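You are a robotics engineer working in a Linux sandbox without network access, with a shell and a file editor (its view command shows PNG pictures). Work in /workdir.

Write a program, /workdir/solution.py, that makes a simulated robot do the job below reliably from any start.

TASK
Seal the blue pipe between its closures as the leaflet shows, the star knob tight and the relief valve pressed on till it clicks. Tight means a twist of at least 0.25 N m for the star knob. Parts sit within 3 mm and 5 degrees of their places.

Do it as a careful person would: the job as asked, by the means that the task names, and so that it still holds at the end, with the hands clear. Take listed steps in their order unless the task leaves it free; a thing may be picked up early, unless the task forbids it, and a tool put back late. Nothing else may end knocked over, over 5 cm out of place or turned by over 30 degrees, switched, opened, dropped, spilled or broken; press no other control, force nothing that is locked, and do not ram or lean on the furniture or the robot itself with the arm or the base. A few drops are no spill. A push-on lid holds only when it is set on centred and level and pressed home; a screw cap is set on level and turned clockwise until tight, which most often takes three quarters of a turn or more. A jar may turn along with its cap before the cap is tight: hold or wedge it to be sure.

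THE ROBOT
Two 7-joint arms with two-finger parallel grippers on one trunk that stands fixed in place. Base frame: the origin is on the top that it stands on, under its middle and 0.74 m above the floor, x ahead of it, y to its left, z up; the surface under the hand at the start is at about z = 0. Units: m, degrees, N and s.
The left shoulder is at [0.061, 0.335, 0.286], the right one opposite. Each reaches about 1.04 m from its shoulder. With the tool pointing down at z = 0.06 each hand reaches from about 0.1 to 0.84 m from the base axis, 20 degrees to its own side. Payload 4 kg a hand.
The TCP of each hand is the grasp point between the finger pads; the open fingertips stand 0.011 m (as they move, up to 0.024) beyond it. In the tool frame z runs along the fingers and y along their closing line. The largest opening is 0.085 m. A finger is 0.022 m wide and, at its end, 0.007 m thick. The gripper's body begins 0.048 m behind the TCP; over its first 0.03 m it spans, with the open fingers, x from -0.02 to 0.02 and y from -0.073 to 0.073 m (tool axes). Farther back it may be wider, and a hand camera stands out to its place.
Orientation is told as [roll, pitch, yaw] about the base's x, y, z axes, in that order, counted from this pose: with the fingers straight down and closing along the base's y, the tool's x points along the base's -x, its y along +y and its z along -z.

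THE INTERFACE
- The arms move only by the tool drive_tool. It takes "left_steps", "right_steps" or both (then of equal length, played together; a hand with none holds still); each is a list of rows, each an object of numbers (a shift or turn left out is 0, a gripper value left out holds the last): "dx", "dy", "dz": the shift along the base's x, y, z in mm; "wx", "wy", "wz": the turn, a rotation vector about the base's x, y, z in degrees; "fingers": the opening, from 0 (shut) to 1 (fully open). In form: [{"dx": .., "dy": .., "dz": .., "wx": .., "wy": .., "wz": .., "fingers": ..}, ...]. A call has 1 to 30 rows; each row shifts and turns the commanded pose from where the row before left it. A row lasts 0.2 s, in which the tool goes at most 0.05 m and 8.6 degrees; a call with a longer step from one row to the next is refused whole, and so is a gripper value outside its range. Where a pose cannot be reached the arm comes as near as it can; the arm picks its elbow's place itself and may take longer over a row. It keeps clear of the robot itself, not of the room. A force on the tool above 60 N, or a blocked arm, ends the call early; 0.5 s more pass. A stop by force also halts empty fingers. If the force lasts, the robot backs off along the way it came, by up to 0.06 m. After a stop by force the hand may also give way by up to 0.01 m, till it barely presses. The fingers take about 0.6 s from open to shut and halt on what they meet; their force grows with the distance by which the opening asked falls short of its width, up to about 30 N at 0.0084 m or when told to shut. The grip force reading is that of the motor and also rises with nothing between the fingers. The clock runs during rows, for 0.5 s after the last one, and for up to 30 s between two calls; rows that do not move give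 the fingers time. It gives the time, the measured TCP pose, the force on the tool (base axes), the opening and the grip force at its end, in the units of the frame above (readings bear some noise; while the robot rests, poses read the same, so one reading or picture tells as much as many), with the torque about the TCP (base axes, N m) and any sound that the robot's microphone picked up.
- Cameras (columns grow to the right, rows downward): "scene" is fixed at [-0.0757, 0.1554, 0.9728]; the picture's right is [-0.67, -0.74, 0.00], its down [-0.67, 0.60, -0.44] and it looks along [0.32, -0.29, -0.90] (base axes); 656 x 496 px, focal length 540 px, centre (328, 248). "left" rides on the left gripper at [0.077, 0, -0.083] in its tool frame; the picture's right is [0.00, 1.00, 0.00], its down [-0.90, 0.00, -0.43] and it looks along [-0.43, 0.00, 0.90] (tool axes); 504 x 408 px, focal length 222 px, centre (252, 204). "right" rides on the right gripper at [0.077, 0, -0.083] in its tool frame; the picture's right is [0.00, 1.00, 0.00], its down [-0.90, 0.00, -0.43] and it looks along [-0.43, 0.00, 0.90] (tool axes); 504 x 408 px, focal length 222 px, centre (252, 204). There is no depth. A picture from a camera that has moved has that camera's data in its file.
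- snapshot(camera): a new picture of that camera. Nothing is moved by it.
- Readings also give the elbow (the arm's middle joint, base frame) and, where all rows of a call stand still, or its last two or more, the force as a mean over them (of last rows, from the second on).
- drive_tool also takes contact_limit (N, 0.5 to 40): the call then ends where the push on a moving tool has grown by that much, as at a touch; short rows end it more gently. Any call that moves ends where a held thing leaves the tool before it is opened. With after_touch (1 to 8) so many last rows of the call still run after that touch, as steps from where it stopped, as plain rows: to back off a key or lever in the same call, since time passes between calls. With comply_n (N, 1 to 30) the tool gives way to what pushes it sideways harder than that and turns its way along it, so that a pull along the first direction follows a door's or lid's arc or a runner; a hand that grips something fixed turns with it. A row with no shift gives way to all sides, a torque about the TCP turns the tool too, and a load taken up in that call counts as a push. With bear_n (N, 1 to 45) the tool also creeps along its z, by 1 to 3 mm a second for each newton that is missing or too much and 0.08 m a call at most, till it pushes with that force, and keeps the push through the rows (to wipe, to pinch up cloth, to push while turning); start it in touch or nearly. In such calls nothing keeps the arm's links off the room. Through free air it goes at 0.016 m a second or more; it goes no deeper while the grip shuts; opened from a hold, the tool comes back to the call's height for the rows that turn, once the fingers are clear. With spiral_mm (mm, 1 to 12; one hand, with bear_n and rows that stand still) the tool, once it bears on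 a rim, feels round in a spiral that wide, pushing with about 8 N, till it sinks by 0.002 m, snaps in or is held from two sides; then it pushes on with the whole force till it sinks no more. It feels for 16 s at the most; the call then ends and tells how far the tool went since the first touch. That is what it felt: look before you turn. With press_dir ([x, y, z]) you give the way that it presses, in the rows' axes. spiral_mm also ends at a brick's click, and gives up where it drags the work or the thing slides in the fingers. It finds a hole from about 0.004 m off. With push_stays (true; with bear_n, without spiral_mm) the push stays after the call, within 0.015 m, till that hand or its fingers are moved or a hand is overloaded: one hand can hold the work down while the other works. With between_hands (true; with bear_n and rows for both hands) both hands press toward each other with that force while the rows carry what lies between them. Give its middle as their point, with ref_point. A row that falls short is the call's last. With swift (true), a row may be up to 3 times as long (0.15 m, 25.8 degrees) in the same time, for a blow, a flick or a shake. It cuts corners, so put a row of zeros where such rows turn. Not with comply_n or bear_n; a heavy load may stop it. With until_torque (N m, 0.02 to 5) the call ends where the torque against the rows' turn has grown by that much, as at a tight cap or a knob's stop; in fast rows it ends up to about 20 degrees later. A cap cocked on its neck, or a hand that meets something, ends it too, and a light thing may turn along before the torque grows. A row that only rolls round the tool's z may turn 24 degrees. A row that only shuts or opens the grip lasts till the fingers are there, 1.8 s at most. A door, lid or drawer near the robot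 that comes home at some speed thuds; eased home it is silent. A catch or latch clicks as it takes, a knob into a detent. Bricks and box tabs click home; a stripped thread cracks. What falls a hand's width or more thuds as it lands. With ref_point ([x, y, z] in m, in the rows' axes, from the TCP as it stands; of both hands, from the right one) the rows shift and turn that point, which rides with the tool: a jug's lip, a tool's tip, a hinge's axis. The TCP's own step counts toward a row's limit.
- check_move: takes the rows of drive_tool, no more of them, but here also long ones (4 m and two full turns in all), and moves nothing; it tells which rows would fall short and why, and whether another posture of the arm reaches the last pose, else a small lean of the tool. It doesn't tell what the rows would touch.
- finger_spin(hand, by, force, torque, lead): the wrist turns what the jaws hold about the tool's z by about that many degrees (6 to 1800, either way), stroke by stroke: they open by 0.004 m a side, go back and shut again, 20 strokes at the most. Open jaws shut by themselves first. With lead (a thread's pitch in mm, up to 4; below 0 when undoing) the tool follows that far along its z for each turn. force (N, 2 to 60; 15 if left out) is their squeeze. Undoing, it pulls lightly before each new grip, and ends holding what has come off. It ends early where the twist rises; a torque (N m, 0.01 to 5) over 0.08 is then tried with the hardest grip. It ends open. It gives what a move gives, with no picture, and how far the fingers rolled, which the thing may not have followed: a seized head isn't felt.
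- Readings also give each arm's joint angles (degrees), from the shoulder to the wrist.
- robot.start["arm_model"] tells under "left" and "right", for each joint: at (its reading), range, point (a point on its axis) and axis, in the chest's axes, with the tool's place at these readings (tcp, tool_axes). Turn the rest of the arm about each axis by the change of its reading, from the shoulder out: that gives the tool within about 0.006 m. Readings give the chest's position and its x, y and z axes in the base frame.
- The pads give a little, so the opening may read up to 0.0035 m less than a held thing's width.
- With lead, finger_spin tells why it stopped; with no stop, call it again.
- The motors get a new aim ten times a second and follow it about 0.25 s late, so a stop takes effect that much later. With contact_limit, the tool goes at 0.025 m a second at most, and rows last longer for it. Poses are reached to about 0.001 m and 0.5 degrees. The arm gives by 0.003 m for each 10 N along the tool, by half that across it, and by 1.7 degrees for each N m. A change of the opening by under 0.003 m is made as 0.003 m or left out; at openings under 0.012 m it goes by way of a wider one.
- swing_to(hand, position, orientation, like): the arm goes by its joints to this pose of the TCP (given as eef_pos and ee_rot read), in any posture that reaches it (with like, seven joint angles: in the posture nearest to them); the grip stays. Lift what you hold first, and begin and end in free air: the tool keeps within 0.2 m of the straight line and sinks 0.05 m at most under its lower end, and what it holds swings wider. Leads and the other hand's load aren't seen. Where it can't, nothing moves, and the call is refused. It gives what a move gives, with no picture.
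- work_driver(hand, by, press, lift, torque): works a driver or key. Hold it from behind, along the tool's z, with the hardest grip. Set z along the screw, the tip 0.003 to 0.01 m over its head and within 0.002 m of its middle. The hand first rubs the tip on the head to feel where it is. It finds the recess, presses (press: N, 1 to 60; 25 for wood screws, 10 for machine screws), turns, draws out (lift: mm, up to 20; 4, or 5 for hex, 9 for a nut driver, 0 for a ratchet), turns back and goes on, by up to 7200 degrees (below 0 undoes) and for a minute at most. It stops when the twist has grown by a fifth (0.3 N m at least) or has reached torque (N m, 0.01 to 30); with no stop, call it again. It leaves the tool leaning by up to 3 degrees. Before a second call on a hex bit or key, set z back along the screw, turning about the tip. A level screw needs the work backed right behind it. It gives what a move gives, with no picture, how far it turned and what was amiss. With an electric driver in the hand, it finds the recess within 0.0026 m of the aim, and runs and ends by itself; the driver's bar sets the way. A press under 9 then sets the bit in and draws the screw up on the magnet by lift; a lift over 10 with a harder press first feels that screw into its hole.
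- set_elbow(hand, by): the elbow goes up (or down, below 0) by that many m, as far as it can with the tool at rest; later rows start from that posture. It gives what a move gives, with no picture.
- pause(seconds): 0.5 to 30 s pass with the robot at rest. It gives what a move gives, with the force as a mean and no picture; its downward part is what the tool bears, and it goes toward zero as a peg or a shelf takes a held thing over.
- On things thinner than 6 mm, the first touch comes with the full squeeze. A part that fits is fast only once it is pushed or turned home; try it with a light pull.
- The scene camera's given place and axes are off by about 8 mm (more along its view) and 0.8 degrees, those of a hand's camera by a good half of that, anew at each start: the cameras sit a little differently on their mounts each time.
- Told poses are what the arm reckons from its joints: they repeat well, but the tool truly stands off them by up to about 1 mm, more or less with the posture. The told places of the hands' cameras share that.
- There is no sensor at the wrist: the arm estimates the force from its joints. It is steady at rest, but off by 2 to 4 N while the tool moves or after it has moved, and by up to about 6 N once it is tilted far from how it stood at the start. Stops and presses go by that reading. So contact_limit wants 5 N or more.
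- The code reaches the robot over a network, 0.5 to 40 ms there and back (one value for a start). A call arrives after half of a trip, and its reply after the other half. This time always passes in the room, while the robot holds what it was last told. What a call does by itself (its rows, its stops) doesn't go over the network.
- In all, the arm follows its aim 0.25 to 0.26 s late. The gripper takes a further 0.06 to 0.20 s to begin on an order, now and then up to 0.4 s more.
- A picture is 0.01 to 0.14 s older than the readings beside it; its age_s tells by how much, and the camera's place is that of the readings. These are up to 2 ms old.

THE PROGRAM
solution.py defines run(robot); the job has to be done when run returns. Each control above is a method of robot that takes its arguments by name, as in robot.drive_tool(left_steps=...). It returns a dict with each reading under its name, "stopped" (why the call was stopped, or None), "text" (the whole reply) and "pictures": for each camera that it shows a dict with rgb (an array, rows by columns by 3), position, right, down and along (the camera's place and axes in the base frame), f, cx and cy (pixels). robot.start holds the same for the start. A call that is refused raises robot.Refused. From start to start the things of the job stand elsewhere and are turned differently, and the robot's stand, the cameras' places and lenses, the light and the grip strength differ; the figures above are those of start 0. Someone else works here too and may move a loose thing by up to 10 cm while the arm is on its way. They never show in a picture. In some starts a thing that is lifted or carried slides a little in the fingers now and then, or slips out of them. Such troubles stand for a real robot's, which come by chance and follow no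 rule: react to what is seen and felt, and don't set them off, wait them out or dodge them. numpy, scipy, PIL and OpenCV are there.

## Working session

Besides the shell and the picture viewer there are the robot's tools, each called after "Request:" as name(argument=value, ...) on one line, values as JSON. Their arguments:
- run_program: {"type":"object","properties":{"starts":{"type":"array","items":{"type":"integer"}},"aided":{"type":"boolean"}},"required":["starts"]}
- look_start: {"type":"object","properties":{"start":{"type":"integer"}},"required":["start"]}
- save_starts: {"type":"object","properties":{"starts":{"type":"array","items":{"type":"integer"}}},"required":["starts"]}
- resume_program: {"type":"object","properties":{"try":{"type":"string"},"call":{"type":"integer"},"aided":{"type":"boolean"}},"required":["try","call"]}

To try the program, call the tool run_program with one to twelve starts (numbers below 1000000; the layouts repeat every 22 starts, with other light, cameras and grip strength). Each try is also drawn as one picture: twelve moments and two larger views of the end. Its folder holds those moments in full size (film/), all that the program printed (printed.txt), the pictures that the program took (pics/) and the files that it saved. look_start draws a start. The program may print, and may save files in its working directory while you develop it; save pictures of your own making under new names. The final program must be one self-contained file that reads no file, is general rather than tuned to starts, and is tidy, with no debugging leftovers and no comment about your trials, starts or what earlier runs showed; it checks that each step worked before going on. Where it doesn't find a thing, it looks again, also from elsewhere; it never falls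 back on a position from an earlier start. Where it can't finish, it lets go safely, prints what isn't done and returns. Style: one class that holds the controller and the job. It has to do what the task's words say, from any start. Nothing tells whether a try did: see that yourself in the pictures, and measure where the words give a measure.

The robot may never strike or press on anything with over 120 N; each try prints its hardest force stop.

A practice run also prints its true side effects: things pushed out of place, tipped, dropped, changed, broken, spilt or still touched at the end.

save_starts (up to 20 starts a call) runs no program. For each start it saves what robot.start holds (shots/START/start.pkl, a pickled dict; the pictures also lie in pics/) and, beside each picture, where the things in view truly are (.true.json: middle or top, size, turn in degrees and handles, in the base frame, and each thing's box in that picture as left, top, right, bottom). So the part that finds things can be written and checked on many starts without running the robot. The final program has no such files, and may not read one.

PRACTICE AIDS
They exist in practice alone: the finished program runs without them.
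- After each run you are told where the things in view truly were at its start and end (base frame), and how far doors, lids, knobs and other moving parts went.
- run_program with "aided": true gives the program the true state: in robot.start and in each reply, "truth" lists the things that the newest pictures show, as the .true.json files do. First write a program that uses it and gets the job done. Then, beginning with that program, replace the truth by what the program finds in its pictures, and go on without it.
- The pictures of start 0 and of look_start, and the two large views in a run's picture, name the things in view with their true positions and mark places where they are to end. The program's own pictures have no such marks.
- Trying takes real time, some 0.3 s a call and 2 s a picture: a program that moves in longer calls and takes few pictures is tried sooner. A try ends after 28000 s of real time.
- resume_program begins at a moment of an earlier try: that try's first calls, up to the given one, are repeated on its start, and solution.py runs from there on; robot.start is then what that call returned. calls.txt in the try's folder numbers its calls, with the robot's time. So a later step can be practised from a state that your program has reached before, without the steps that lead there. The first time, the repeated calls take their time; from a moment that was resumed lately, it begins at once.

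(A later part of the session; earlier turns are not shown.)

```bash
cd /workdir; wc -l src/*.py; cat src/a_head.py src/b_robot.py
```

```text
  499 src/a_head.py
  124 src/b_robot.py
  174 src/c_see.py
  250 src/d_move.py
  413 src/e_job.py
 1460 total
"""Assembles the pipe pressure test rig in the order of its leaflet.

Parts are found by colour and measured by fitting their outlines to single pictures. The arms travel above
everything on the bench and come down only along straight lines that were checked for clearance.
Lengths are in metres, except in the tables of shapes, which are in millimetres.
"""
from itertools import product

import cv2
import numpy as np
from scipy.spatial.transform import Rotation


class Bag:
    """A record of named values."""

    def __init__(self, **values):
        vars(self).update(values)


class Setback(Exception):
    """A step did not work out and has to be begun again."""


# Geometry

UP = np.array([0.0, 0.0, 1.0])
FLAT = np.array([1.0, 1.0, 0.0])


def unit(vectors):
    return vectors / np.maximum(np.linalg.norm(vectors, axis=-1, keepdims=True), 1e-12)


def turned(yaw, pitch=0.0, roll=0.0):
    return Rotation.from_euler("xyz", np.stack(np.broadcast_arrays(roll, pitch, yaw), -1), degrees=True).as_matrix()


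def heading(vector):
    return np.degrees(np.arctan2(vector[1], vector[0]))


def angle_between(one, other):
    return np.degrees(np.arccos(np.clip(one @ other, -1, 1)))


def levelled(axis, rotation):
    """The rotation nearest to this one that points the axis straight up."""
    normal = np.cross(rotation @ axis, UP)
    return Rotation.from_rotvec(unit(normal) * angle_between(rotation @ axis, UP), degrees=True).as_matrix() @ rotation


def from_segment(points, start, end):
    span = np.subtract(end, start) + 1e-9
    share = np.clip(((points - start) * span).sum(-1) / (span * span).sum(-1), 0, 1)
    return np.linalg.norm(points - start - share[..., None] * span, axis=-1)


def lathe(*profile, x=0.0, y=0.0, sides=36):
    """Corners of a convex turned shape, from (radius, height) pairs."""
    angles = np.pi / 2 + np.arange(sides) * 2 * np.pi / sides
    return np.vstack([np.c_[x + r * np.cos(angles), y + r * np.sin(angles), np.full(sides, z)]
                      for r, z in profile]) / 1000


def block(xs, ys, zs):
    return np.stack(np.meshgrid(xs, ys, zs), -1).reshape(-1, 3) / 1000


def body(colour, *pieces, kind="solid"):
    """Convex pieces whose joint outline shows in pictures; other kinds are a "bore" and single "edges"."""
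    return Bag(colour=colour, pieces=pieces, kind=kind)


def drum(centre, axis, radius, length):
    """The signed distance from a cylinder, as a function of points."""
    def distance(points):
        along = (points - centre) @ axis
        across = np.sqrt(np.maximum(((points - centre) ** 2).sum(-1) - along ** 2, 0)) - radius
        along = np.abs(along) - length / 2
        return np.hypot(np.maximum(along, 0), np.maximum(across, 0)) + np.minimum(np.maximum(along, across), 0)
    return distance


def wedge(pose, faces):
    """The signed distance from a convex solid with faces (nx, ny, nz, offset), as a function of points."""
    faces = np.array(faces, float)
    return lambda points: ((points - pose.centre) @ (pose.turn @ faces[:, :3].T) - faces[:, 3]).max(-1)


# The robot

HANDS = ("left", "right")
OTHER = {"left": "right", "right": "left"}
WITHOUT_PADS, WITH_PADS = slice(38), slice(52)
FINGERS_DOWN = np.diag([-1.0, 1.0, -1.0])
FULL_OPENING = 0.085
PAD_HALF_WIDTH = 0.011
LEVERS = np.array([0.5, 0.55, 0.4, 0.45, 0.25, 0.3, 0.08])
TRUNK = [((0, 0, 0), (0, 0, 0.02), 0.06), ((-0.09, 0, 0.09), (0.055, 0, 0.09), 0.036),
         ((0, 0, 0.1), (-0.165, 0, 0.71), 0.03), ((-0.13, -0.07, 0.82), (-0.13, 0.07, 0.82), 0.09)]
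OPEN_FINGER = np.reshape([
    (-10.73, 42.6, -23.99, -10.67, 42.6, 4.99), (-5.44, 42.6, 10.9, 5.75, 42.6, 10.88),
    (10.42, 42.56, 8.31, 9.91, 48.82, 9.19), (7.06, 55.92, -4.81, 7.03, 56, -21.31),
    (10.72, 25.1, -53.58, 10.35, 33.68, -43.54), (10.38, 8.45, -48.41, 10.27, 14.87, -48.35),
    (10.39, 1.34, -50.16, 10.37, 6.84, -48.67), (10.56, 15.25, -49.05, 10.47, 15.28, -50.49),
    (8.15, 16.93, -50.02, 7.84, 20.6, -51.7), (7.4, 60.95, -31.31, 7.39, 66.32, -33.28),
    (8.52, 20.55, -52.23, 8.25, 22.91, -54.25)], (-1, 2, 3)) / 1000
OPEN_JAWS = body("dark", *OPEN_FINGER, *OPEN_FINGER[:, ::-1] * (1, -1, 1), kind="edges")


def pointing(yaw, tilt, roll=0.0):
    return turned(yaw, tilt, roll) @ FINGERS_DOWN


def fingertip(width):
    """How far the fingers reach beyond the TCP at this opening."""
    return 0.011 + 0.92 * (np.sqrt(0.0572 ** 2 - (width / 2 - 0.0047) ** 2) - 0.0429)


def hand_balls(width):
    """Balls (x, y, z, radius) that fill the hand in the tool frame: those of the pads, and all others."""
    tip, half = fingertip(width), width / 2
    pad = [(x, half + 0.0035, tip - back, 0.0045) for x in (-0.007, 0.007) for back in (0.004, 0.016, 0.03)]
    pad += [(0, half + 0.007, tip - 0.024, 0.008)]
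    side = [(0, half + 0.012, tip - 0.046, 0.016), (0, half + 0.016, tip - 0.064, 0.018), (0, 0.046, -0.075, 0.02),
            (0, 0.014, -0.068, 0.02), (0.05, 0.024, -0.172, 0.026), (-0.043, 0.008, -0.091, 0.016),
            (-0.043, 0.008, -0.107, 0.016)]
    middle = [(0.082, 0, -0.096, 0.02), (0.055, 0, -0.112, 0.012), (0.022, 0, -0.105, 0.017),
              (-0.022, 0, -0.105, 0.017), (0, 0, -0.122, 0.042), (0, 0, -0.16, 0.043), (0, 0, -0.2, 0.043),
              (0, 0, -0.24, 0.043), (0, 0, -0.275, 0.048), (0, 0, -0.31, 0.054)]
    mirror = (1, -1, 1, 1)
    return np.vstack([pad, np.multiply(pad, mirror)]), np.vstack([side, np.multiply(side, mirror), middle])


def hand_pieces(width):
    """Convex pieces of the hand, in the tool frame, that stand in its own camera's picture."""
    tip, half = 1000 * fingertip(width), 500 * width
    pad = block((-11, 11), (half, half + 13), (tip - 38, tip))
    link = np.vstack([block((-14, 14), (half, half + 26), tip - 40), block((-19, 19), (12, 66), -66)])
    return [pad, link, pad * (1, -1, 1), link * (1, -1, 1), block((-20, 20), (-45, 45), (-70, -50))]


# The things of the job

def part(name, colour, radius, length, *pieces, bore=(), pitches=(0, 90), usual=1, spins=(0,), count=1, alike=False):
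    """A round part about its z axis. It rests at one of the pitches, mostly the first; alike ends may be swapped."""
    bodies = [body(colour, *pieces)] + [body(colour, *bore, kind="bore")] * bool(bore)
    return Bag(name=name, colour=colour, radius=radius / 1000, length=length / 1000, bodies=bodies,
               corners=np.vstack(pieces), pitches=pitches, usual=usual, spins=spins, count=count, alike=alike)


SEAL = part("seal", "black", 20, 16, lathe((20, -8), (20, 0)), lathe((15.7, 0), (15.7, 6), (14, 8)),
            bore=(lathe((11.7, -8)), lathe((12, 8))), pitches=(0, 180, 90), usual=2, count=2)
CORE = part("filler core", "cream", 10.5, 114, lathe((10.5, -57), (10.5, 56), (9.5, 57)), alike=True)
PIPE = part("pipe", "blue", 20, 120, lathe((20, -60), (20, 60)), alike=True)
CLOSURE = part("top closure", "red", 26, 20, lathe((26, -10), (26, 9), (25, 10)))
KNOB = part("star knob", "black", 19, 23, lathe((16.3, -1), (16.3, 9.4), (14.4, 11.5)), lathe((7, -11.5), (7, 0)),
            *(lathe((7.5, -1), (7.5, 9.4), (5.6, 11.5), x=11.9, sides=16) @ turned(72 * lobe) for lobe in range(5)),
            pitches=(0, 180, 90), spins=(0, 24, 48))
VALVE = part("relief valve", "brass", 11, 40, lathe((9.9, -20), (11.2, -18.7), (11.2, -7.3), (9.9, -6)),
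             lathe((8.7, -10), (8.7, 14)), lathe((9.5, 10), (10.8, 11.3), (10.8, 18.7), (9.5, 20)),
             pitches=(0, 90, 180), usual=2)
PEG = part("peg", "blue", 30, 8, lathe((30, -4), (30, 4)), pitches=(0,))
PARTS = (SEAL, PEG, CORE, PIPE, CLOSURE, KNOB, VALVE)

ROD = Bag(x=-0.022, radius=0.004, top=0.187)
NIPPLE = Bag(x=0.058, radius=0.01, top=0.04)
PLATE_TOP = 0.02
PLATE_FACES = [(1, 0, 0, 0.08), (-1, 0, 0, 0.08), (0, 1, 0, 0.045), (0, -1, 0, 0.045), (0, 0, 1, PLATE_TOP)]
PLATE_HOLES = [(x, y) for x in (-70, 70) for y in (-35, 35)]
PLATE_BODIES = [body("black", *(lathe((4, 20), x=x, y=y, sides=16) for x, y in PLATE_HOLES)),
                body(None, block((-79.5, 79.5), (-44.5, 44.5), 19))]
NIPPLE_BODY = body("brass", lathe((10, 20), (10, 26), x=58, sides=6), lathe((5, 26), (5, 38), (3.5, 40), x=58))
PLATE_MARKS = [("brass", lathe((0, 28), x=58, sides=1)[0], lathe((22, 28), x=58, sides=8))] + [
    ("black", lathe((0, 20), x=x, y=y, sides=1)[0], lathe((7.5, 20), x=x, y=y, sides=8)) for x, y in PLATE_HOLES]

LEAFLET_LEAN = turned(0, 0, 60)
LEAFLET_FACES = [(1, 0, 0, 0.21), (-1, 0, 0, 0.21), (0, 1, 0, 0.193), (*LEAFLET_LEAN[:, 2], 0), (0, 0, 1, 0.265)]
LEAFLET_SHEET = block(np.linspace(-210, 210, 8), np.linspace(0, 305, 6), 0) @ LEAFLET_LEAN.T
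LEAFLET_MARKS = [(colour, LEAFLET_LEAN @ (x, y, 0) / 1000, lathe((ring, 0), x=x, y=y, sides=8) @ LEAFLET_LEAN.T)
                 for colour, x, y, ring in [
                     ("red", -51, 138, 26), ("red", 50, 105, 26), ("red", -11, 172, 16), ("red", -109, 70, 18),
                     ("blue", -109, 42, 22), ("blue", 148, 232, 22), ("blue", 120, 140, 28), ("blue", -154, 104, 24),
                     ("brass", 147, 42, 18), ("brass", 155, 140, 18), ("black", -154, 140, 22),
                     ("black", 50, 141, 20), ("black", -51, 226, 24), ("black", -113, 172, 16),
                     ("black", 92, 172, 16), ("black", -11, 262, 16), ("black", -155, 199, 24),
                     ("black", 85, 42, 28)]]
SHELVED_FACES = [(0, -1, 0, 0.15), (0, 0, 1, 0.18)]
CLUTTER, CRUISE = 0.205, 0.235
TIGHTENING_TORQUE = 0.45
AROUND = np.vstack([np.zeros(3), turned([0, 180, 60, 240, 120, 300])[:, :, 0]])
SLANTS = (0, -15, 15, -30, 30, -38, 38, -45, 45, -55, 55)


def task(name, kind, post, foot, width, low, deep=0, proud=0, play=0, flipped=False, force=10, slants=SLANTS):
    """A step of the leaflet.

    The part's foot ends at this height, and stands proud of it until it is turned or pressed home. It has this play
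    on its post. It is held where it has this width, the fingers this low above its foot and this deep past its axis.
    """
    return Bag(name=name, kind=kind, post=post, foot=foot / 1000, rest=(foot + proud) / 1000, width=width / 1000,
               low=low / 1000, deep=deep / 1000, play=play / 1000, turn=turned(0, 180 * flipped), force=force,
               slants=slants, squeeze=(width - 7) / 1000 if kind is SEAL else 0)


STEPS = [task("lower seal", SEAL, ROD, foot=20, width=31.4, low=8.5, play=7),
         task("filler core", CORE, ROD, foot=20, width=21, low=98, deep=8),
         task("pipe", PIPE, ROD, foot=28, width=40, low=100, deep=8, play=5),
         task("upper seal", SEAL, ROD, foot=140, width=40, low=9.5, play=7, flipped=True),
         task("top closure", CLOSURE, ROD, foot=152, width=52, low=5),
         task("star knob", KNOB, ROD, foot=172, width=36, low=10, proud=7, force=6, slants=(0,)),
         task("relief valve", VALVE, NIPPLE, foot=28, width=21.4, low=26, proud=5.5)]


def holds(step, top, slant):
    """Ways to hold a part whose top points this way so that the tool has this slant once the part is upright.

    Each is the part's pose in the tool frame and the tool's rotations at which it can be taken so.
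    """
    kind, tip, upright = step.kind, fingertip(step.width), pointing(0, slant)
    if top[2] > 0.5:
        anchor = np.array([0 if step.deep else -0.008 * np.clip(slant / 20, -1, 1), 0, tip - step.deep])
        lowest = min(upright[2] @ (x, 0, tip) for x in (-PAD_HALF_WIDTH, PAD_HALF_WIDTH))
        height = step.low + upright[2] @ anchor - lowest
        rotations = pointing(np.arange(0, 360, 15), slant)
    elif top[2] > -0.5 and abs(slant) > 30:
        tilt = slant - 90 * np.sign(slant)
        sine, cosine = np.sin(np.radians(abs(tilt))), np.cos(np.radians(tilt))
        anchor = np.array([0, 0, tip - min((kind.radius - 0.002 - PAD_HALF_WIDTH * sine) / cosine, 0.008)])
        height = max(kind.length - 0.014, kind.length / 2)
        rotations = pointing([heading(top) + 180 * (slant > 0)], tilt)
    else:
        return []
    return [(Bag(centre=anchor + (kind.length / 2 - height) * upright[2], turn=upright.T @ step.turn), rotations)]


# Pictures

TINTS = {"red": (1.0, 0.26), "blue": (-0.3, -0.32), "cream": (0.09, 0.23), "brass": (0.23, 0.7)}
BLOB_LEVELS = {"blue": (0.25, 0.55), "cream": (0.5,), "red": (0.4,), "brass": (0.55,), "black": (0.85, 1.3, 1.8)}
BALL = unit(block((-1, 0, 1), (-1, 0, 1), (-1, 0, 1))) * 1.05


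def balanced(rgb):
    """The picture scaled so that the bench top is about (1, 1, 1)."""
    rgb = rgb.astype(np.float32) + 4
    some = rgb[::4, ::4].reshape(-1, 3)
    some = some[some.mean(1) >= np.median(some.mean(1))]
    tints, cast = np.log(some / some.mean(1, keepdims=True)), np.zeros(3)
    for spread in (0.2, 0.1, 0.05, 0.05):
        weights = np.exp(-((tints - cast) ** 2).sum(1) / spread ** 2) + 1e-12
        cast = weights @ tints / weights.sum()
    white = np.exp(cast) * np.average(some.mean(1), weights=weights)
    return cv2.GaussianBlur(rgb / white.astype(np.float32), (0, 0), 0.6)


def likeness(rgb, colour):
    logs = np.log(rgb)
    tint = logs[..., :2] - logs[..., 1:]
    if colour in ("dark", "black"):
        return -logs.mean(-1) / 0.6 - 2 * np.linalg.norm(tint, axis=-1) * (colour == "black")
    typical = np.array(TINTS[colour], np.float32)
    typical /= typical @ typical
    share, aside = tint @ typical, np.abs(tint[..., 0] * typical[1] - tint[..., 1] * typical[0])
    return np.clip(np.minimum(share - aside, 3 - share), 0, 1)


def project(view, points):
    local = (points - view.origin) @ view.axes.T
    return (local[..., :2] / np.maximum(local[..., 2:], 1e-3) * view.focal + view.middle).clip(-9000, 9000)


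def at_height(view, pixel, height):
    ray = np.append((pixel - view.middle) / view.focal, 1) @ view.axes
    return view.origin + ray * (height - view.origin[2]) / min(ray[2], -0.02)


def sample(image, pixels, mode=cv2.INTER_LINEAR):
    flat = pixels.reshape(len(pixels), -1, 2).astype(np.float32)
    values = cv2.remap(image, flat, None, mode, borderMode=cv2.BORDER_REPLICATE)
    return values.reshape(pixels.shape[:-1] + image.shape[2:])


def cover(view, pieces, farthest=np.inf):
    """Notes that these convex pieces hide whatever lies beyond them."""
    for corners in pieces:
        distance = min(np.linalg.norm(corners - view.origin, axis=1).max(), farthest)
        corners = corners[(corners - view.origin) @ view.axes[2] > 0.008]
        if len(corners) > 2:
            polygon = cv2.convexHull(np.rint(project(view, corners)).astype(np.int32))
            (left, top), (right, bottom) = polygon.min((0, 1)).clip(0), (polygon.max((0, 1)) + 1).clip(0)
            window = view.cover[top:bottom, left:right]
            if window.size:
                shade = cv2.fillConvexPoly(window.copy(), polygon - np.int32([left, top]), float(distance))
                np.minimum(window, shade, out=window)


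def visible(view, points):
    pixels = project(view, points)
    inside = np.all((pixels > 2) & (pixels < np.array(view.cover.shape[::-1]) - 3), -1)
< truncated lines 309-362 >
...ss(rgb, colour)
        if colour == "blue":  # Its sheen leaves little colour at the pipe's dark rim.
            like = np.clip(likeness(rgb, "dark"), like, np.minimum(5 * like, 1))
        drop = np.clip(like[:, :-8] - like[:, 8:], 0, 1)
    rows = np.arange(len(pixels))[:, None]
    best = (slope[:, 3:-3] * drop * np.exp(-(steps[4:-4] / reach) ** 2 / 2)).argmax(1)[:, None]
    near = best + np.arange(7)
    peak = np.maximum(slope[rows, near] - 0.6 * slope[rows, near].max(1, keepdims=True), 0) + 1e-9
    return (peak * steps[near + 1]).sum(1) / peak.sum(1), np.clip(2 * drop[rows, best][:, 0] - 0.4, 0, 1)


def fit(view, bodies, centre, turn, spread, frame=np.eye(3), reaches=(5, 3, 2)):
    """Moves the bodies until their outline lies on the picture's edges.

    The spread tells how far they may be expected to shift along (m) and turn about (rad) the frame's axes.
    A seventh unknown takes up the blur that makes dark things look thinner.
    """
    prior = np.eye(7) / 0.4
    prior[:6, :6] = np.kron(np.eye(2), frame.T) / np.maximum(spread, 1e-6)[:, None]
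    prior, moved = prior.T @ prior, np.zeros(7)
    for reach in reaches:
        rows, total = [], 0
        for shape in bodies:
            points, normals = outline(view, shape, centre, turn)
            total += len(points)
            shown = visible(view, points) if len(points) else np.zeros(0, bool)
            if shown.any():
                points, normals = points[shown], normals[shown]
                pixels, depth = project(view, points), (points - view.origin) @ view.axes[2:].T
                rate = np.c_[normals * view.focal, -((pixels - view.middle) * normals).sum(1)] @ view.axes / depth
                gaps, trust = edges(view, shape.colour, pixels, normals, reach)
                rows.append(np.c_[rate, np.cross(points - centre, rate), np.ones(len(rate)), gaps - moved[6], trust])
        if not rows:
            return Bag(centre=centre, turn=turn, quality=0.0, shown=0.0)
        rows, step = np.vstack(rows), np.zeros(7)
        rates, gaps, trust = rows[:, :7], rows[:, 7], rows[:, 8]
        for scale in reach * np.array([1, 0.5, 0.3, 0.3]):
            weighted = rates.T * trust / (1 + ((gaps - rates @ step) / scale) ** 2)
            step = np.linalg.solve(weighted @ rates + prior, weighted @ gaps - prior @ moved)
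        moved += step
        centre, turn = centre + step[:3], Rotation.from_rotvec(step[3:6]).as_matrix() @ turn
    agreement = trust * np.exp(-((gaps - rates @ step) / 0.9) ** 2)
    return Bag(centre=centre, turn=turn, quality=agreement.sum() / (len(gaps) + 2), shown=len(gaps) / total)


def spotted(view, marks, centres, yaws):
    """For each pose on the bench, how many of the marks stand out from the ring around them."""
    turns, score = turned(yaws), np.zeros(len(yaws))
    for colour, middle, ring in marks:
        points = centres[:, None] + np.vstack([middle, ring]) @ turns.transpose(0, 2, 1)
        like = sample(view.like[colour], project(view, points))
        contrast = like[:, 0] - np.sort(like[:, 1:], 1)[:, -3]
        score += np.where(visible(view, points[:, 0]), np.clip(2 * contrast, 0, 1.2) - 0.2, 0)
    return score


def match(view, marks, random):
    """The best pose on the bench for a pattern of marks, taking each coloured patch for one of them."""
    best, yaws = Bag(score=0.0), np.arange(0.0, 360.0, 2.0)
    for colour in {mark[0] for mark in marks} & {"red", "brass"}:
        for blob in blobs(view, colour, view.cover > 0):
            for middle in (mark[1] for mark in marks if mark[0] == colour):
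                spot = at_height(view, centroid(blob), middle[2])
                if np.linalg.norm(spot) < 1.2:
                    centres = spot - turned(yaws) @ middle
                    scores = spotted(view, marks, centres, yaws)
                    if scores.max() > best.score:
                        best = Bag(score=scores.max(), centre=centres[scores.argmax()], yaw=yaws[scores.argmax()])
    if best.score > 0:
        size = np.mean([np.linalg.norm(ring - middle, axis=1).mean() for _, middle, ring in marks])
        centres = best.centre + 0.25 * size * random.normal(size=(600, 3)) * FLAT
        yaws = best.yaw + 100 * size * random.normal(size=600)
        scores = spotted(view, marks, centres, yaws)
        top = np.argsort(-scores)[:12]
        best = Bag(score=scores.max(), centre=centres[top].mean(0), turn=turned(yaws[top].mean()))
    return best


def resting(view, kind, blob, turn, floor=0.0):
    """The part put on the bench so that it covers the patch, and how well it does."""
    corners = kind.corners @ turn.T
    pixel = aim = centroid(blob)
    for _ in range(2):
        centre = at_height(view, pixel, floor - corners[:, 2].min())
        polygon = cv2.convexHull(project(view, centre + corners).astype(np.float32))
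        pixel = pixel + aim - centroid(polygon)
    shared = cv2.intersectConvexConvex(blob, polygon)[0]
    overlap = shared / (cv2.contourArea(blob) + cv2.contourArea(polygon) - shared)
    return Bag(kind=kind, centre=centre, turn=turn, overlap=overlap)


def rests(view, kind, blob):
    """The ways in which a part may rest to make this patch."""
    if kind is CORE:
        guess = resting(view, kind, blob, np.eye(3), PEG.length)
        around = project(view, guess.centre * FLAT + lathe((21, 8), sides=12))
        if np.median(sample(view.like[PEG.colour], around)) > 0.2:
            return [guess]
    guesses = []
    for pitch in kind.pitches if resting(view, kind, blob, np.eye(3)).overlap > 0.15 else ():
        yaws = kind.spins
        if pitch == 90:
            yaw = max(range(0, 180, 15), key=lambda a: resting(view, kind, blob, turned(a, 90)).overlap)
            yaws = [yaw] if kind.alike else [yaw, yaw + 180]
        guesses += [resting(view, kind, blob, turned(yaw, pitch)) for yaw in yaws]
    return guesses


def uncertainty(view, point):
    sight = point - view.origin
    return view.doubt * (sight @ sight) / max(-sight[2], 0.01)


def measure(view, thing):
    """Fits a resting part to the picture. A part that has fallen over is believed less readily."""
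    kind, pitch = thing.kind, round(angle_between(thing.turn[:, 2], UP) / 90) * 90
    spin = 0.3 if pitch == 90 or kind is KNOB else 0
    found = fit(view, kind.bodies, thing.centre, thing.turn, [0.01, 0.01, 0, 0, 0, spin])
    found.kind, found.error = kind, uncertainty(view, found.centre) / max(found.shown, 0.1) ** 2
    found.credit = found.quality * found.shown ** 0.5 - 0.12 * (pitch not in kind.pitches[:kind.usual])
    return found


def same_rest(one, other):
    agreement = one.turn[:, 2] @ other.turn[:, 2]
    return one.kind is other.kind and (abs(agreement) if one.kind.alike else agreement) > 0.8


def same_spot(one, other):
    reach = one.error + other.error + one.kind.radius
    return one.kind.colour == other.kind.colour and np.linalg.norm(one.centre - other.centre) < min(reach, 0.06)


def recognise(view, blob, kinds, known):
    """The part that explains a patch best. The lead that it has over its rivals is handed on between pictures."""
    guesses = [guess for kind in kinds for guess in rests(view, kind, blob)]
    least = max([0.62] + [guess.overlap - 0.15 for guess in guesses])
    found = [measure(view, guess) for guess in guesses if guess.overlap >= least]
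    for thing in found:
        thing.lead = thing.credit + max((old.lead for old in known if same_spot(old, thing) and same_rest(old, thing)),
                                        default=0)
    best = max(found, key=lambda thing: thing.lead, default=None)
    if best:
        best.lead = min([0.15] + [best.lead - rival.lead for rival in found if not same_rest(rival, best)])
    return best


class PipeTestJob:
    """Controls both arms and does the job."""

    def __init__(self, robot):
        self.robot, self.state = robot, robot.start
        self.random = np.random.default_rng(0)
        self.arms = {hand: self.read_arm(hand) for hand in HANDS}
        self.mounts = {hand: Bag(pictures=[]) for hand in HANDS}
        self.plate = self.leaflet = self.wall = self.held = self.hold = None
        self.loose, self.seated, self.viewpoints = [], [], []
        centres, radii = (np.concatenate(both) for both in zip(*map(self.body_of, HANDS)))
        ways = turned(np.arange(0, 360, 30))[:, :, 0]
        extents = (centres @ ways.T + radii[:, None]).max(0).clip(0.3) + 0.04
        self.first_room = wedge(Bag(centre=0, turn=np.eye(3)), np.c_[ways, extents])
        self.search_around = (self.position("left") + self.position("right")) / 4

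    # Readings and kinematics

    def position(self, hand):
        return np.array(self.state[hand + "_eef_pos"])

    def rotation(self, hand):
        roll, pitch, yaw = self.state[hand + "_ee_rot"]
        return pointing(yaw, pitch, roll)

    def joints(self, hand):
        return np.radians(self.state[hand + "_joint angles"])

    def width(self, hand):
        return self.state[hand + "_grip_width"]

    def grip_force(self, hand):
        return self.state[hand + "_grip_force"]

    def read_arm(self, hand):
        model, chest = self.state["arm_model"][hand], np.array(self.state["chest position"])
        arm = Bag(at=np.radians(model["at"]), points=model["point"] + chest, axes=unit(np.array(model["axis"])),
                  tcp=model["tcp"] + chest, tool=Rotation.from_matrix(np.transpose(model["tool_axes"])).as_matrix())
        arm.low, arm.high = np.radians(model["range"]).T
        arm.cross = np.cross(np.eye(3), arm.axes[:, None])
        tcp, tool, points, axes = (x[0] for x in self.forward(arm, np.zeros((1, 7))))
        arm.shoulder = np.append(points[0, :2], points[1, 2])
        arm.lengths = np.diff([*points[1::2, 2], tcp[2]])
        arm.signs, arm.upright = np.sign(axes.sum(1)), tool
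        return arm

    @staticmethod
    def forward(arm, joints):
        """TCP, tool axes, joint points and joint axes for each row of joint angles."""
        turn, shift = np.tile(np.eye(3), (len(joints), 1, 1)), np.zeros((len(joints), 3))
        points, axes = [], []
        for i, angle in enumerate((joints - arm.at).T[:, :, None, None]):
            points.append(turn @ arm.points[i] + shift)
            axes.append(turn @ arm.axes[i])
            cross = arm.cross[i]
            turn = turn @ (np.eye(3) + np.sin(angle) * cross + (1 - np.cos(angle)) * (cross @ cross))
            shift = points[-1] - turn @ arm.points[i]
        return turn @ arm.tcp + shift, turn @ arm.tool, np.stack(points, 1), np.stack(axes, 1)

    def converge(self, arm, joints, position, rotation, rounds):
        """The nearest joint angles that reach the poses, and the room left to the limits (below 0: not reached)."""
        for step in range(rounds + 1):
            tcp, tool, points, axes = self.forward(arm, joints)
            error = np.hstack([position - tcp, np.cross(tool, rotation, axis=-2).sum(-1) / 2])
            if step < rounds:
                rates = np.concatenate([np.cross(axes, tcp[:, None] - points), axes], 2)
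                normal = rates.transpose(0, 2, 1) @ rates + 2e-5 * np.eye(6)
                joints = joints + np.clip((rates @ np.linalg.solve(normal, error[..., None]))[..., 0], -0.3, 0.3)
        room = np.minimum(joints - arm.low, arm.high - joints).min(1)
        return joints, np.where(np.linalg.norm(error, axis=1) < 1e-3, room, -1.0)

    def postures(self, arm, position, rotation, swivels=(0, -25, 25)):
        """Elbow-up solutions for the poses, and the index of the pose that each belongs to."""
        def euler(matrix, flip):
            sign = np.where(flip, -1.0, 1.0)
            return [np.arctan2(sign * matrix[:, 1, 2], sign * matrix[:, 0, 2]),
                    sign * np.arccos(np.clip(matrix[:, 2, 2], -1, 1)),
                    np.arctan2(sign * matrix[:, 2, 1], -sign * matrix[:, 2, 0])]

        upper, fore, hand = arm.lengths
        index, swivel, flip = (x.ravel() for x in np.meshgrid(np.arange(len(position)), np.radians(swivels), [0, 1]))
        reach = position[index] - hand * rotation[index, :, 2] - arm.shoulder
        span, along = np.linalg.norm(reach, axis=1, keepdims=True), unit(reach)
        cosine = np.clip((upper ** 2 + span ** 2 - fore ** 2) / (2 * upper * span), -1, 1)
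        above = unit(UP - along * along[:, 2:])
        outward = np.cos(swivel)[:, None] * above + np.sin(swivel)[:, None] * np.cross(along, above)
        first = cosine * along + np.sqrt(1 - cosine ** 2) * outward
        second, hinge = unit(reach - upper * first), np.cross(outward, along)
        shoulder, elbow = (np.stack([np.cross(hinge, link), hinge, link], 2) for link in (first, second))
        wrist = elbow.transpose(0, 2, 1) @ rotation[index] @ arm.upright.T
        bend = np.arccos(np.clip((first * second).sum(1), -1, 1))
        joints = arm.signs * np.stack([*euler(shoulder, shoulder[:, 2, 0] > 0), bend, *euler(wrist, flip)], 1)
        near = (bend > 0.3) & (np.abs(joints[:, 4]) < 2.4) & np.all((joints > arm.low) & (joints < arm.high), 1)
        index = index[near]
        joints, room = self.converge(arm, joints[near], position[index], rotation[index], 3)
        return joints[room > 0.06], index[room > 0.06]

    def track(self, arm, joints, shift):
        """The joint angles along a straight shift of the tool, and the least room to the limits on the way."""
        position, rotation = self.forward(arm, joints)[:2]
        count = int(np.linalg.norm(shift, axis=-1).max(initial=0) / 0.025) + 1
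        path, room = [joints], np.ones(len(joints))
        for step in range(1, count + 1):
            joints, left = self.converge(arm, joints, position + shift * step / count, rotation, 2)
            smooth = (np.abs(joints - path[-1]).max(1) < 0.35) & (joints[:, 3] > 0.3)
            room = np.minimum(room, np.where(smooth, left, -1))
            path.append(joints)
        return np.stack(path, 1), room

    def balls(self, hand, joints, width):
        """Balls that fill the upper arm (7), the forearm (7), the hand (24), its pads (14) and what it holds."""
        tcp, tool, points, _ = self.forward(self.arms[hand], joints)
        local = np.vstack(hand_balls(width)[::-1])
        if self.held and self.held.hand == hand:
            kind = self.held.kind
            along = np.linspace(-1, 1, 5)[:, None] * max(kind.length / 2 - kind.radius / 2, 0)
            local = np.vstack([local, np.c_[self.held.centre + along * self.held.turn[:, 2], [kind.radius] * 5]])
        share = np.linspace(0, 1, 8)[:-1, None]
        shoulder, elbow, wrist = (points[:, i, None] for i in (1, 3, 5))
        centres = np.concatenate([elbow + share * (shoulder - elbow), wrist + (1 - share) * (elbow - wrist),
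                                  tcp[:, None] + local[:, :3] @ tool.transpose(0, 2, 1)], 1)
        return centres, np.concatenate([np.full(7, 0.055), [0.06], np.full(6, 0.046), local[:, 3]])
```

```bash
cd /workdir; cat src/c_see.py
```

```text
    # Seeing

    def calibrate(self, hand, view):
        """Finds the hand camera's pose in the tool frame from where the open jaws show in its pictures."""
        tool, mount = self.rotation(hand), self.mounts[hand]
        told = Bag(**{**vars(view), "origin": (view.origin - self.position(hand)) @ tool, "axes": view.axes @ tool})
        if not mount.pictures:
            mount.origin, mount.axes = told.origin, told.axes
        if self.width(hand) < FULL_OPENING - 0.001 or len(mount.pictures) > 7:
            return
        mount.pictures.append(view.rgb)
        told.rgb = np.mean(mount.pictures, 0)
        points, normals = (x[::2] for x in outline(told, OPEN_JAWS, np.zeros(3), np.eye(3)))
        shifts = block(*[np.arange(-14, 14.1, 1.4)] * 3)
        pixels = project(told, shifts[:, None] + points)
        dark = cv2.GaussianBlur(likeness(told.rgb, "dark"), (0, 0), 1.2)
        drops = (sample(dark, pixels - 1.5 * normals) - sample(dark, pixels + 1.5 * normals)).clip(0, 1).sum(1)
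        starts = [shifts[number] for number in np.argsort(-drops)[:5]]
        jaws = max((fit(told, [OPEN_JAWS], start, np.eye(3), [0.01] * 6, reaches=(5, 3, 2, 2))
                    for start in starts), key=lambda found: found.quality * found.shown)
        mount.origin, mount.axes = (told.origin - jaws.centre) @ jaws.turn, told.axes @ jaws.turn
        mount.q = jaws.quality

    def develop(self, camera, picture):
        """A picture with its corrected camera, its colours and the places where the robot stands in the way."""
        view = Bag(origin=np.array(picture["position"]), focal=picture["f"], rgb=balanced(picture["rgb"]), doubt=0.02,
                   axes=np.array([picture["right"], picture["down"], picture["along"]]),
                   middle=np.array([picture["cx"], picture["cy"]]) - 0.5)
        view.like = {colour: likeness(view.rgb, colour) for colour in BLOB_LEVELS}
        view.cover = np.full(view.rgb.shape[:2], np.inf, np.float32)
        if camera in HANDS:
            self.calibrate(camera, view)
            tcp, tool, mount = self.position(camera), self.rotation(camera), self.mounts[camera]
            view.origin, view.axes, view.doubt = tcp + tool @ mount.origin, mount.axes @ tool.T, 0.004
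            cover(view, [tcp + piece @ tool.T for piece in hand_pieces(self.width(camera))], 0)
        balls = [(np.add(start, share * np.subtract(end, start)), radius)
                 for start, end, radius in TRUNK for share in np.linspace(0, 1, 16)]
        for hand, arm in self.arms.items():
            centres, radii = self.balls(hand, self.joints(hand)[None], self.width(hand))
            balls += list(zip(centres[0], radii))[:14 if hand == camera else None]
            balls += [(arm.shoulder * (1, 1, share), 0.05) for share in np.linspace(0, 1, 8)]
        cover(view, [np.maximum(centre + radius * BALL, (-9, -9, 0)) for centre, radius in balls])
        return view

    def look(self, camera, picture=None):
        """Takes a picture and brings what is known of the bench up to date."""
        view = self.develop(camera, picture or self.robot.snapshot(camera=camera)["pictures"][camera])
        self.notice_leaflet(view)
        if self.leaflet:
            cover(view, [self.leaflet.centre + LEAFLET_SHEET @ self.leaflet.turn.T])
            self.notice_wall(view)
        if self.held and self.held.hand == camera:
            self.notice_held(view)
        self.notice_plate(view)
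        self.notice_parts(view)
        return view

    def notice_leaflet(self, view):
        if self.leaflet and self.leaflet.error < 0.006:
            return
        found = match(view, LEAFLET_MARKS, self.random)
        if found.score > 4:
            found.error = uncertainty(view, found.centre) + 0.03 / found.score
            if not self.leaflet or found.error < self.leaflet.error:
                self.leaflet = found

    def notice_wall(self, view):
        """Gathers evidence for the line behind the leaflet where the bench top meets the wall's dark rail."""
        if not self.wall:
            yaws, depths = (x.ravel() for x in np.meshgrid(np.arange(-25, 25.1, 1), np.arange(0.18, 0.42, 0.006)))
            turns = self.leaflet.turn @ turned(yaws)
            self.wall = Bag(turns=turns, feet=self.leaflet.centre + depths[:, None] * turns[:, :, 1], views=0,
                            scores=-10 * depths - np.abs(yaws) / 10)
        wall = self.wall
        if wall.views < 10:
            line = wall.feet[:, None] + np.linspace(-0.9, 0.9, 91)[:, None] * wall.turns[:, None, :, 0]
            for gap in (0.008, 0.022):
                bench, rail = (line + side * gap * wall.turns[:, None, :, 1] for side in (-1, 1))
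                rises = np.diff([sample(view.like["black"], project(view, x)) for x in (bench, rail)], axis=0)[0]
                wall.scores += ((rises - 0.5).clip(0, 1) * visible(view, bench) * visible(view, rail)).sum(1)
            wall.centre, wall.turn = wall.feet[wall.scores.argmax()], wall.turns[wall.scores.argmax()]
            wall.views += 1

    def rig_pieces(self):
        """Convex pieces of the rod and of the parts that are already in their places."""
        pieces = [self.plate.centre + lathe((5, 20), (5, 187), x=1000 * ROD.x, sides=8) @ self.plate.turn.T]
        for step in self.seated:
            place = self.place(step)
            pieces.append(place.centre + 1.04 * step.kind.corners @ place.turn.T)
        return pieces

    def notice_plate(self, view):
        stacked = max([PLATE_TOP] + [step.foot + step.kind.length for step in self.seated if step.post is ROD])
        rod = body(None, lathe((4, min(1000 * stacked + 6, 183)), (4, 184), (3, 187), x=1000 * ROD.x))
        bodies, guesses = PLATE_BODIES + [NIPPLE_BODY, rod], []
        if self.plate:
            cover(view, self.rig_pieces())
            guesses.append(fit(view, bodies, self.plate.centre, self.plate.turn, [0.005, 0.005, 0, 0, 0, 0.05]))
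        marked = None if guesses and guesses[0].quality > 0.45 else match(view, PLATE_MARKS, self.random)
        if marked and marked.score > 1.4:
            found = fit(view, bodies, marked.centre, marked.turn, [0.01, 0.01, 0, 0, 0, 0.1])
            well_known = self.plate and self.plate.error < 0.005
            if not well_known or found.quality > 0.5 and np.linalg.norm(found.centre - self.plate.centre) < 0.15:
                guesses.append(found)
        view.plate = max(guesses, key=lambda guess: guess.quality * guess.shown ** 0.5, default=None)
        view.guesses = guesses
        if view.plate and view.plate.quality * view.plate.shown ** 0.5 > 0.36:
            view.plate.error = uncertainty(view, view.plate.centre) / view.plate.shown
            if view.plate.quality < 0.55 and not (self.plate and view.plate is guesses[0]):
                view.plate.error += 0.005
            if self.supersedes(view.plate, self.plate):
                self.plate = view.plate
        else:
            view.plate = None

    @staticmethod
    def supersedes(new, old):
        """Whether a new sighting is about as exact as the old one, or shows that the thing was moved."""
        if not old or new.error < max(1.3 * old.error, 0.002):
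            return True
        return np.linalg.norm(new.centre - old.centre) > 2 * new.error

    def on_bench(self, point):
        """Whether a loose part can stand there."""
        if min(np.linalg.norm((point - arm.shoulder) * FLAT) for arm in self.arms.values()) > 0.85:
            return False
        if self.wall and not -0.95 < (point - self.wall.centre) @ self.wall.turn[:, 1] < -0.02:
            return False
        return not self.plate or wedge(self.plate, PLATE_FACES[:4])(point) > 0

    def missing(self, kind):
        """How many parts of this kind must still be somewhere on the bench."""
        return kind.count - sum(step.kind is kind for step in self.seated) - bool(self.held and self.held.kind is kind)

    def notice_parts(self, view):
        """Recognises the coloured patches, and follows or forgets the parts that no patch accounts for."""
        found, free = [], ~np.isfinite(view.cover)
        for colour in BLOB_LEVELS:
            kinds = [kind for kind in PARTS if kind.colour == colour and self.missing(kind)]
            for blob in blobs(view, colour, free) if kinds else ():
                middle = centroid(blob).tolist()
                if not any(cv2.pointPolygonTest(thing.blob, middle, False) > 0 for thing in found
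                           if thing.kind.colour == colour or thing.kind is PIPE):
                    thing = recognise(view, blob, kinds, self.loose)
                    if thing and thing.credit > 0.5 and self.on_bench(thing.centre):
                        thing.blob = blob
                        found.append(thing)
        view.found = list(found)
        cover(view, [thing.centre + thing.kind.corners @ thing.turn.T for thing in found if thing.kind.alike])
        kept = []
        for old in self.loose:
            new = next((thing for thing in found if same_spot(old, thing)), None)
            if not new:
                new = measure(view, old)
                new.lead = old.lead
                if new.credit < 0.4:
                    if new.quality > 0.3 or new.shown < 0.7 or new.error > max(2 * old.error, 0.008):
                        kept.append(old)
                    continue
                found.append(new)
            if not self.supersedes(new, old):
                found = [thing for thing in found if thing is not new]
                kept.append(old)
        for thing in found:
            thing.view = view
        self.loose = []
        for thing in sorted(found + kept, key=lambda thing: 10 * thing.error - thing.credit):
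            if self.missing(thing.kind) and not any(same_spot(thing, other) for other in self.loose):
                self.loose.append(thing)

    def believed(self, kind):
        """The most credible sightings of a kind of part, no more than there can be."""
        return [thing for thing in self.loose if thing.kind is kind][:self.missing(kind)]
```

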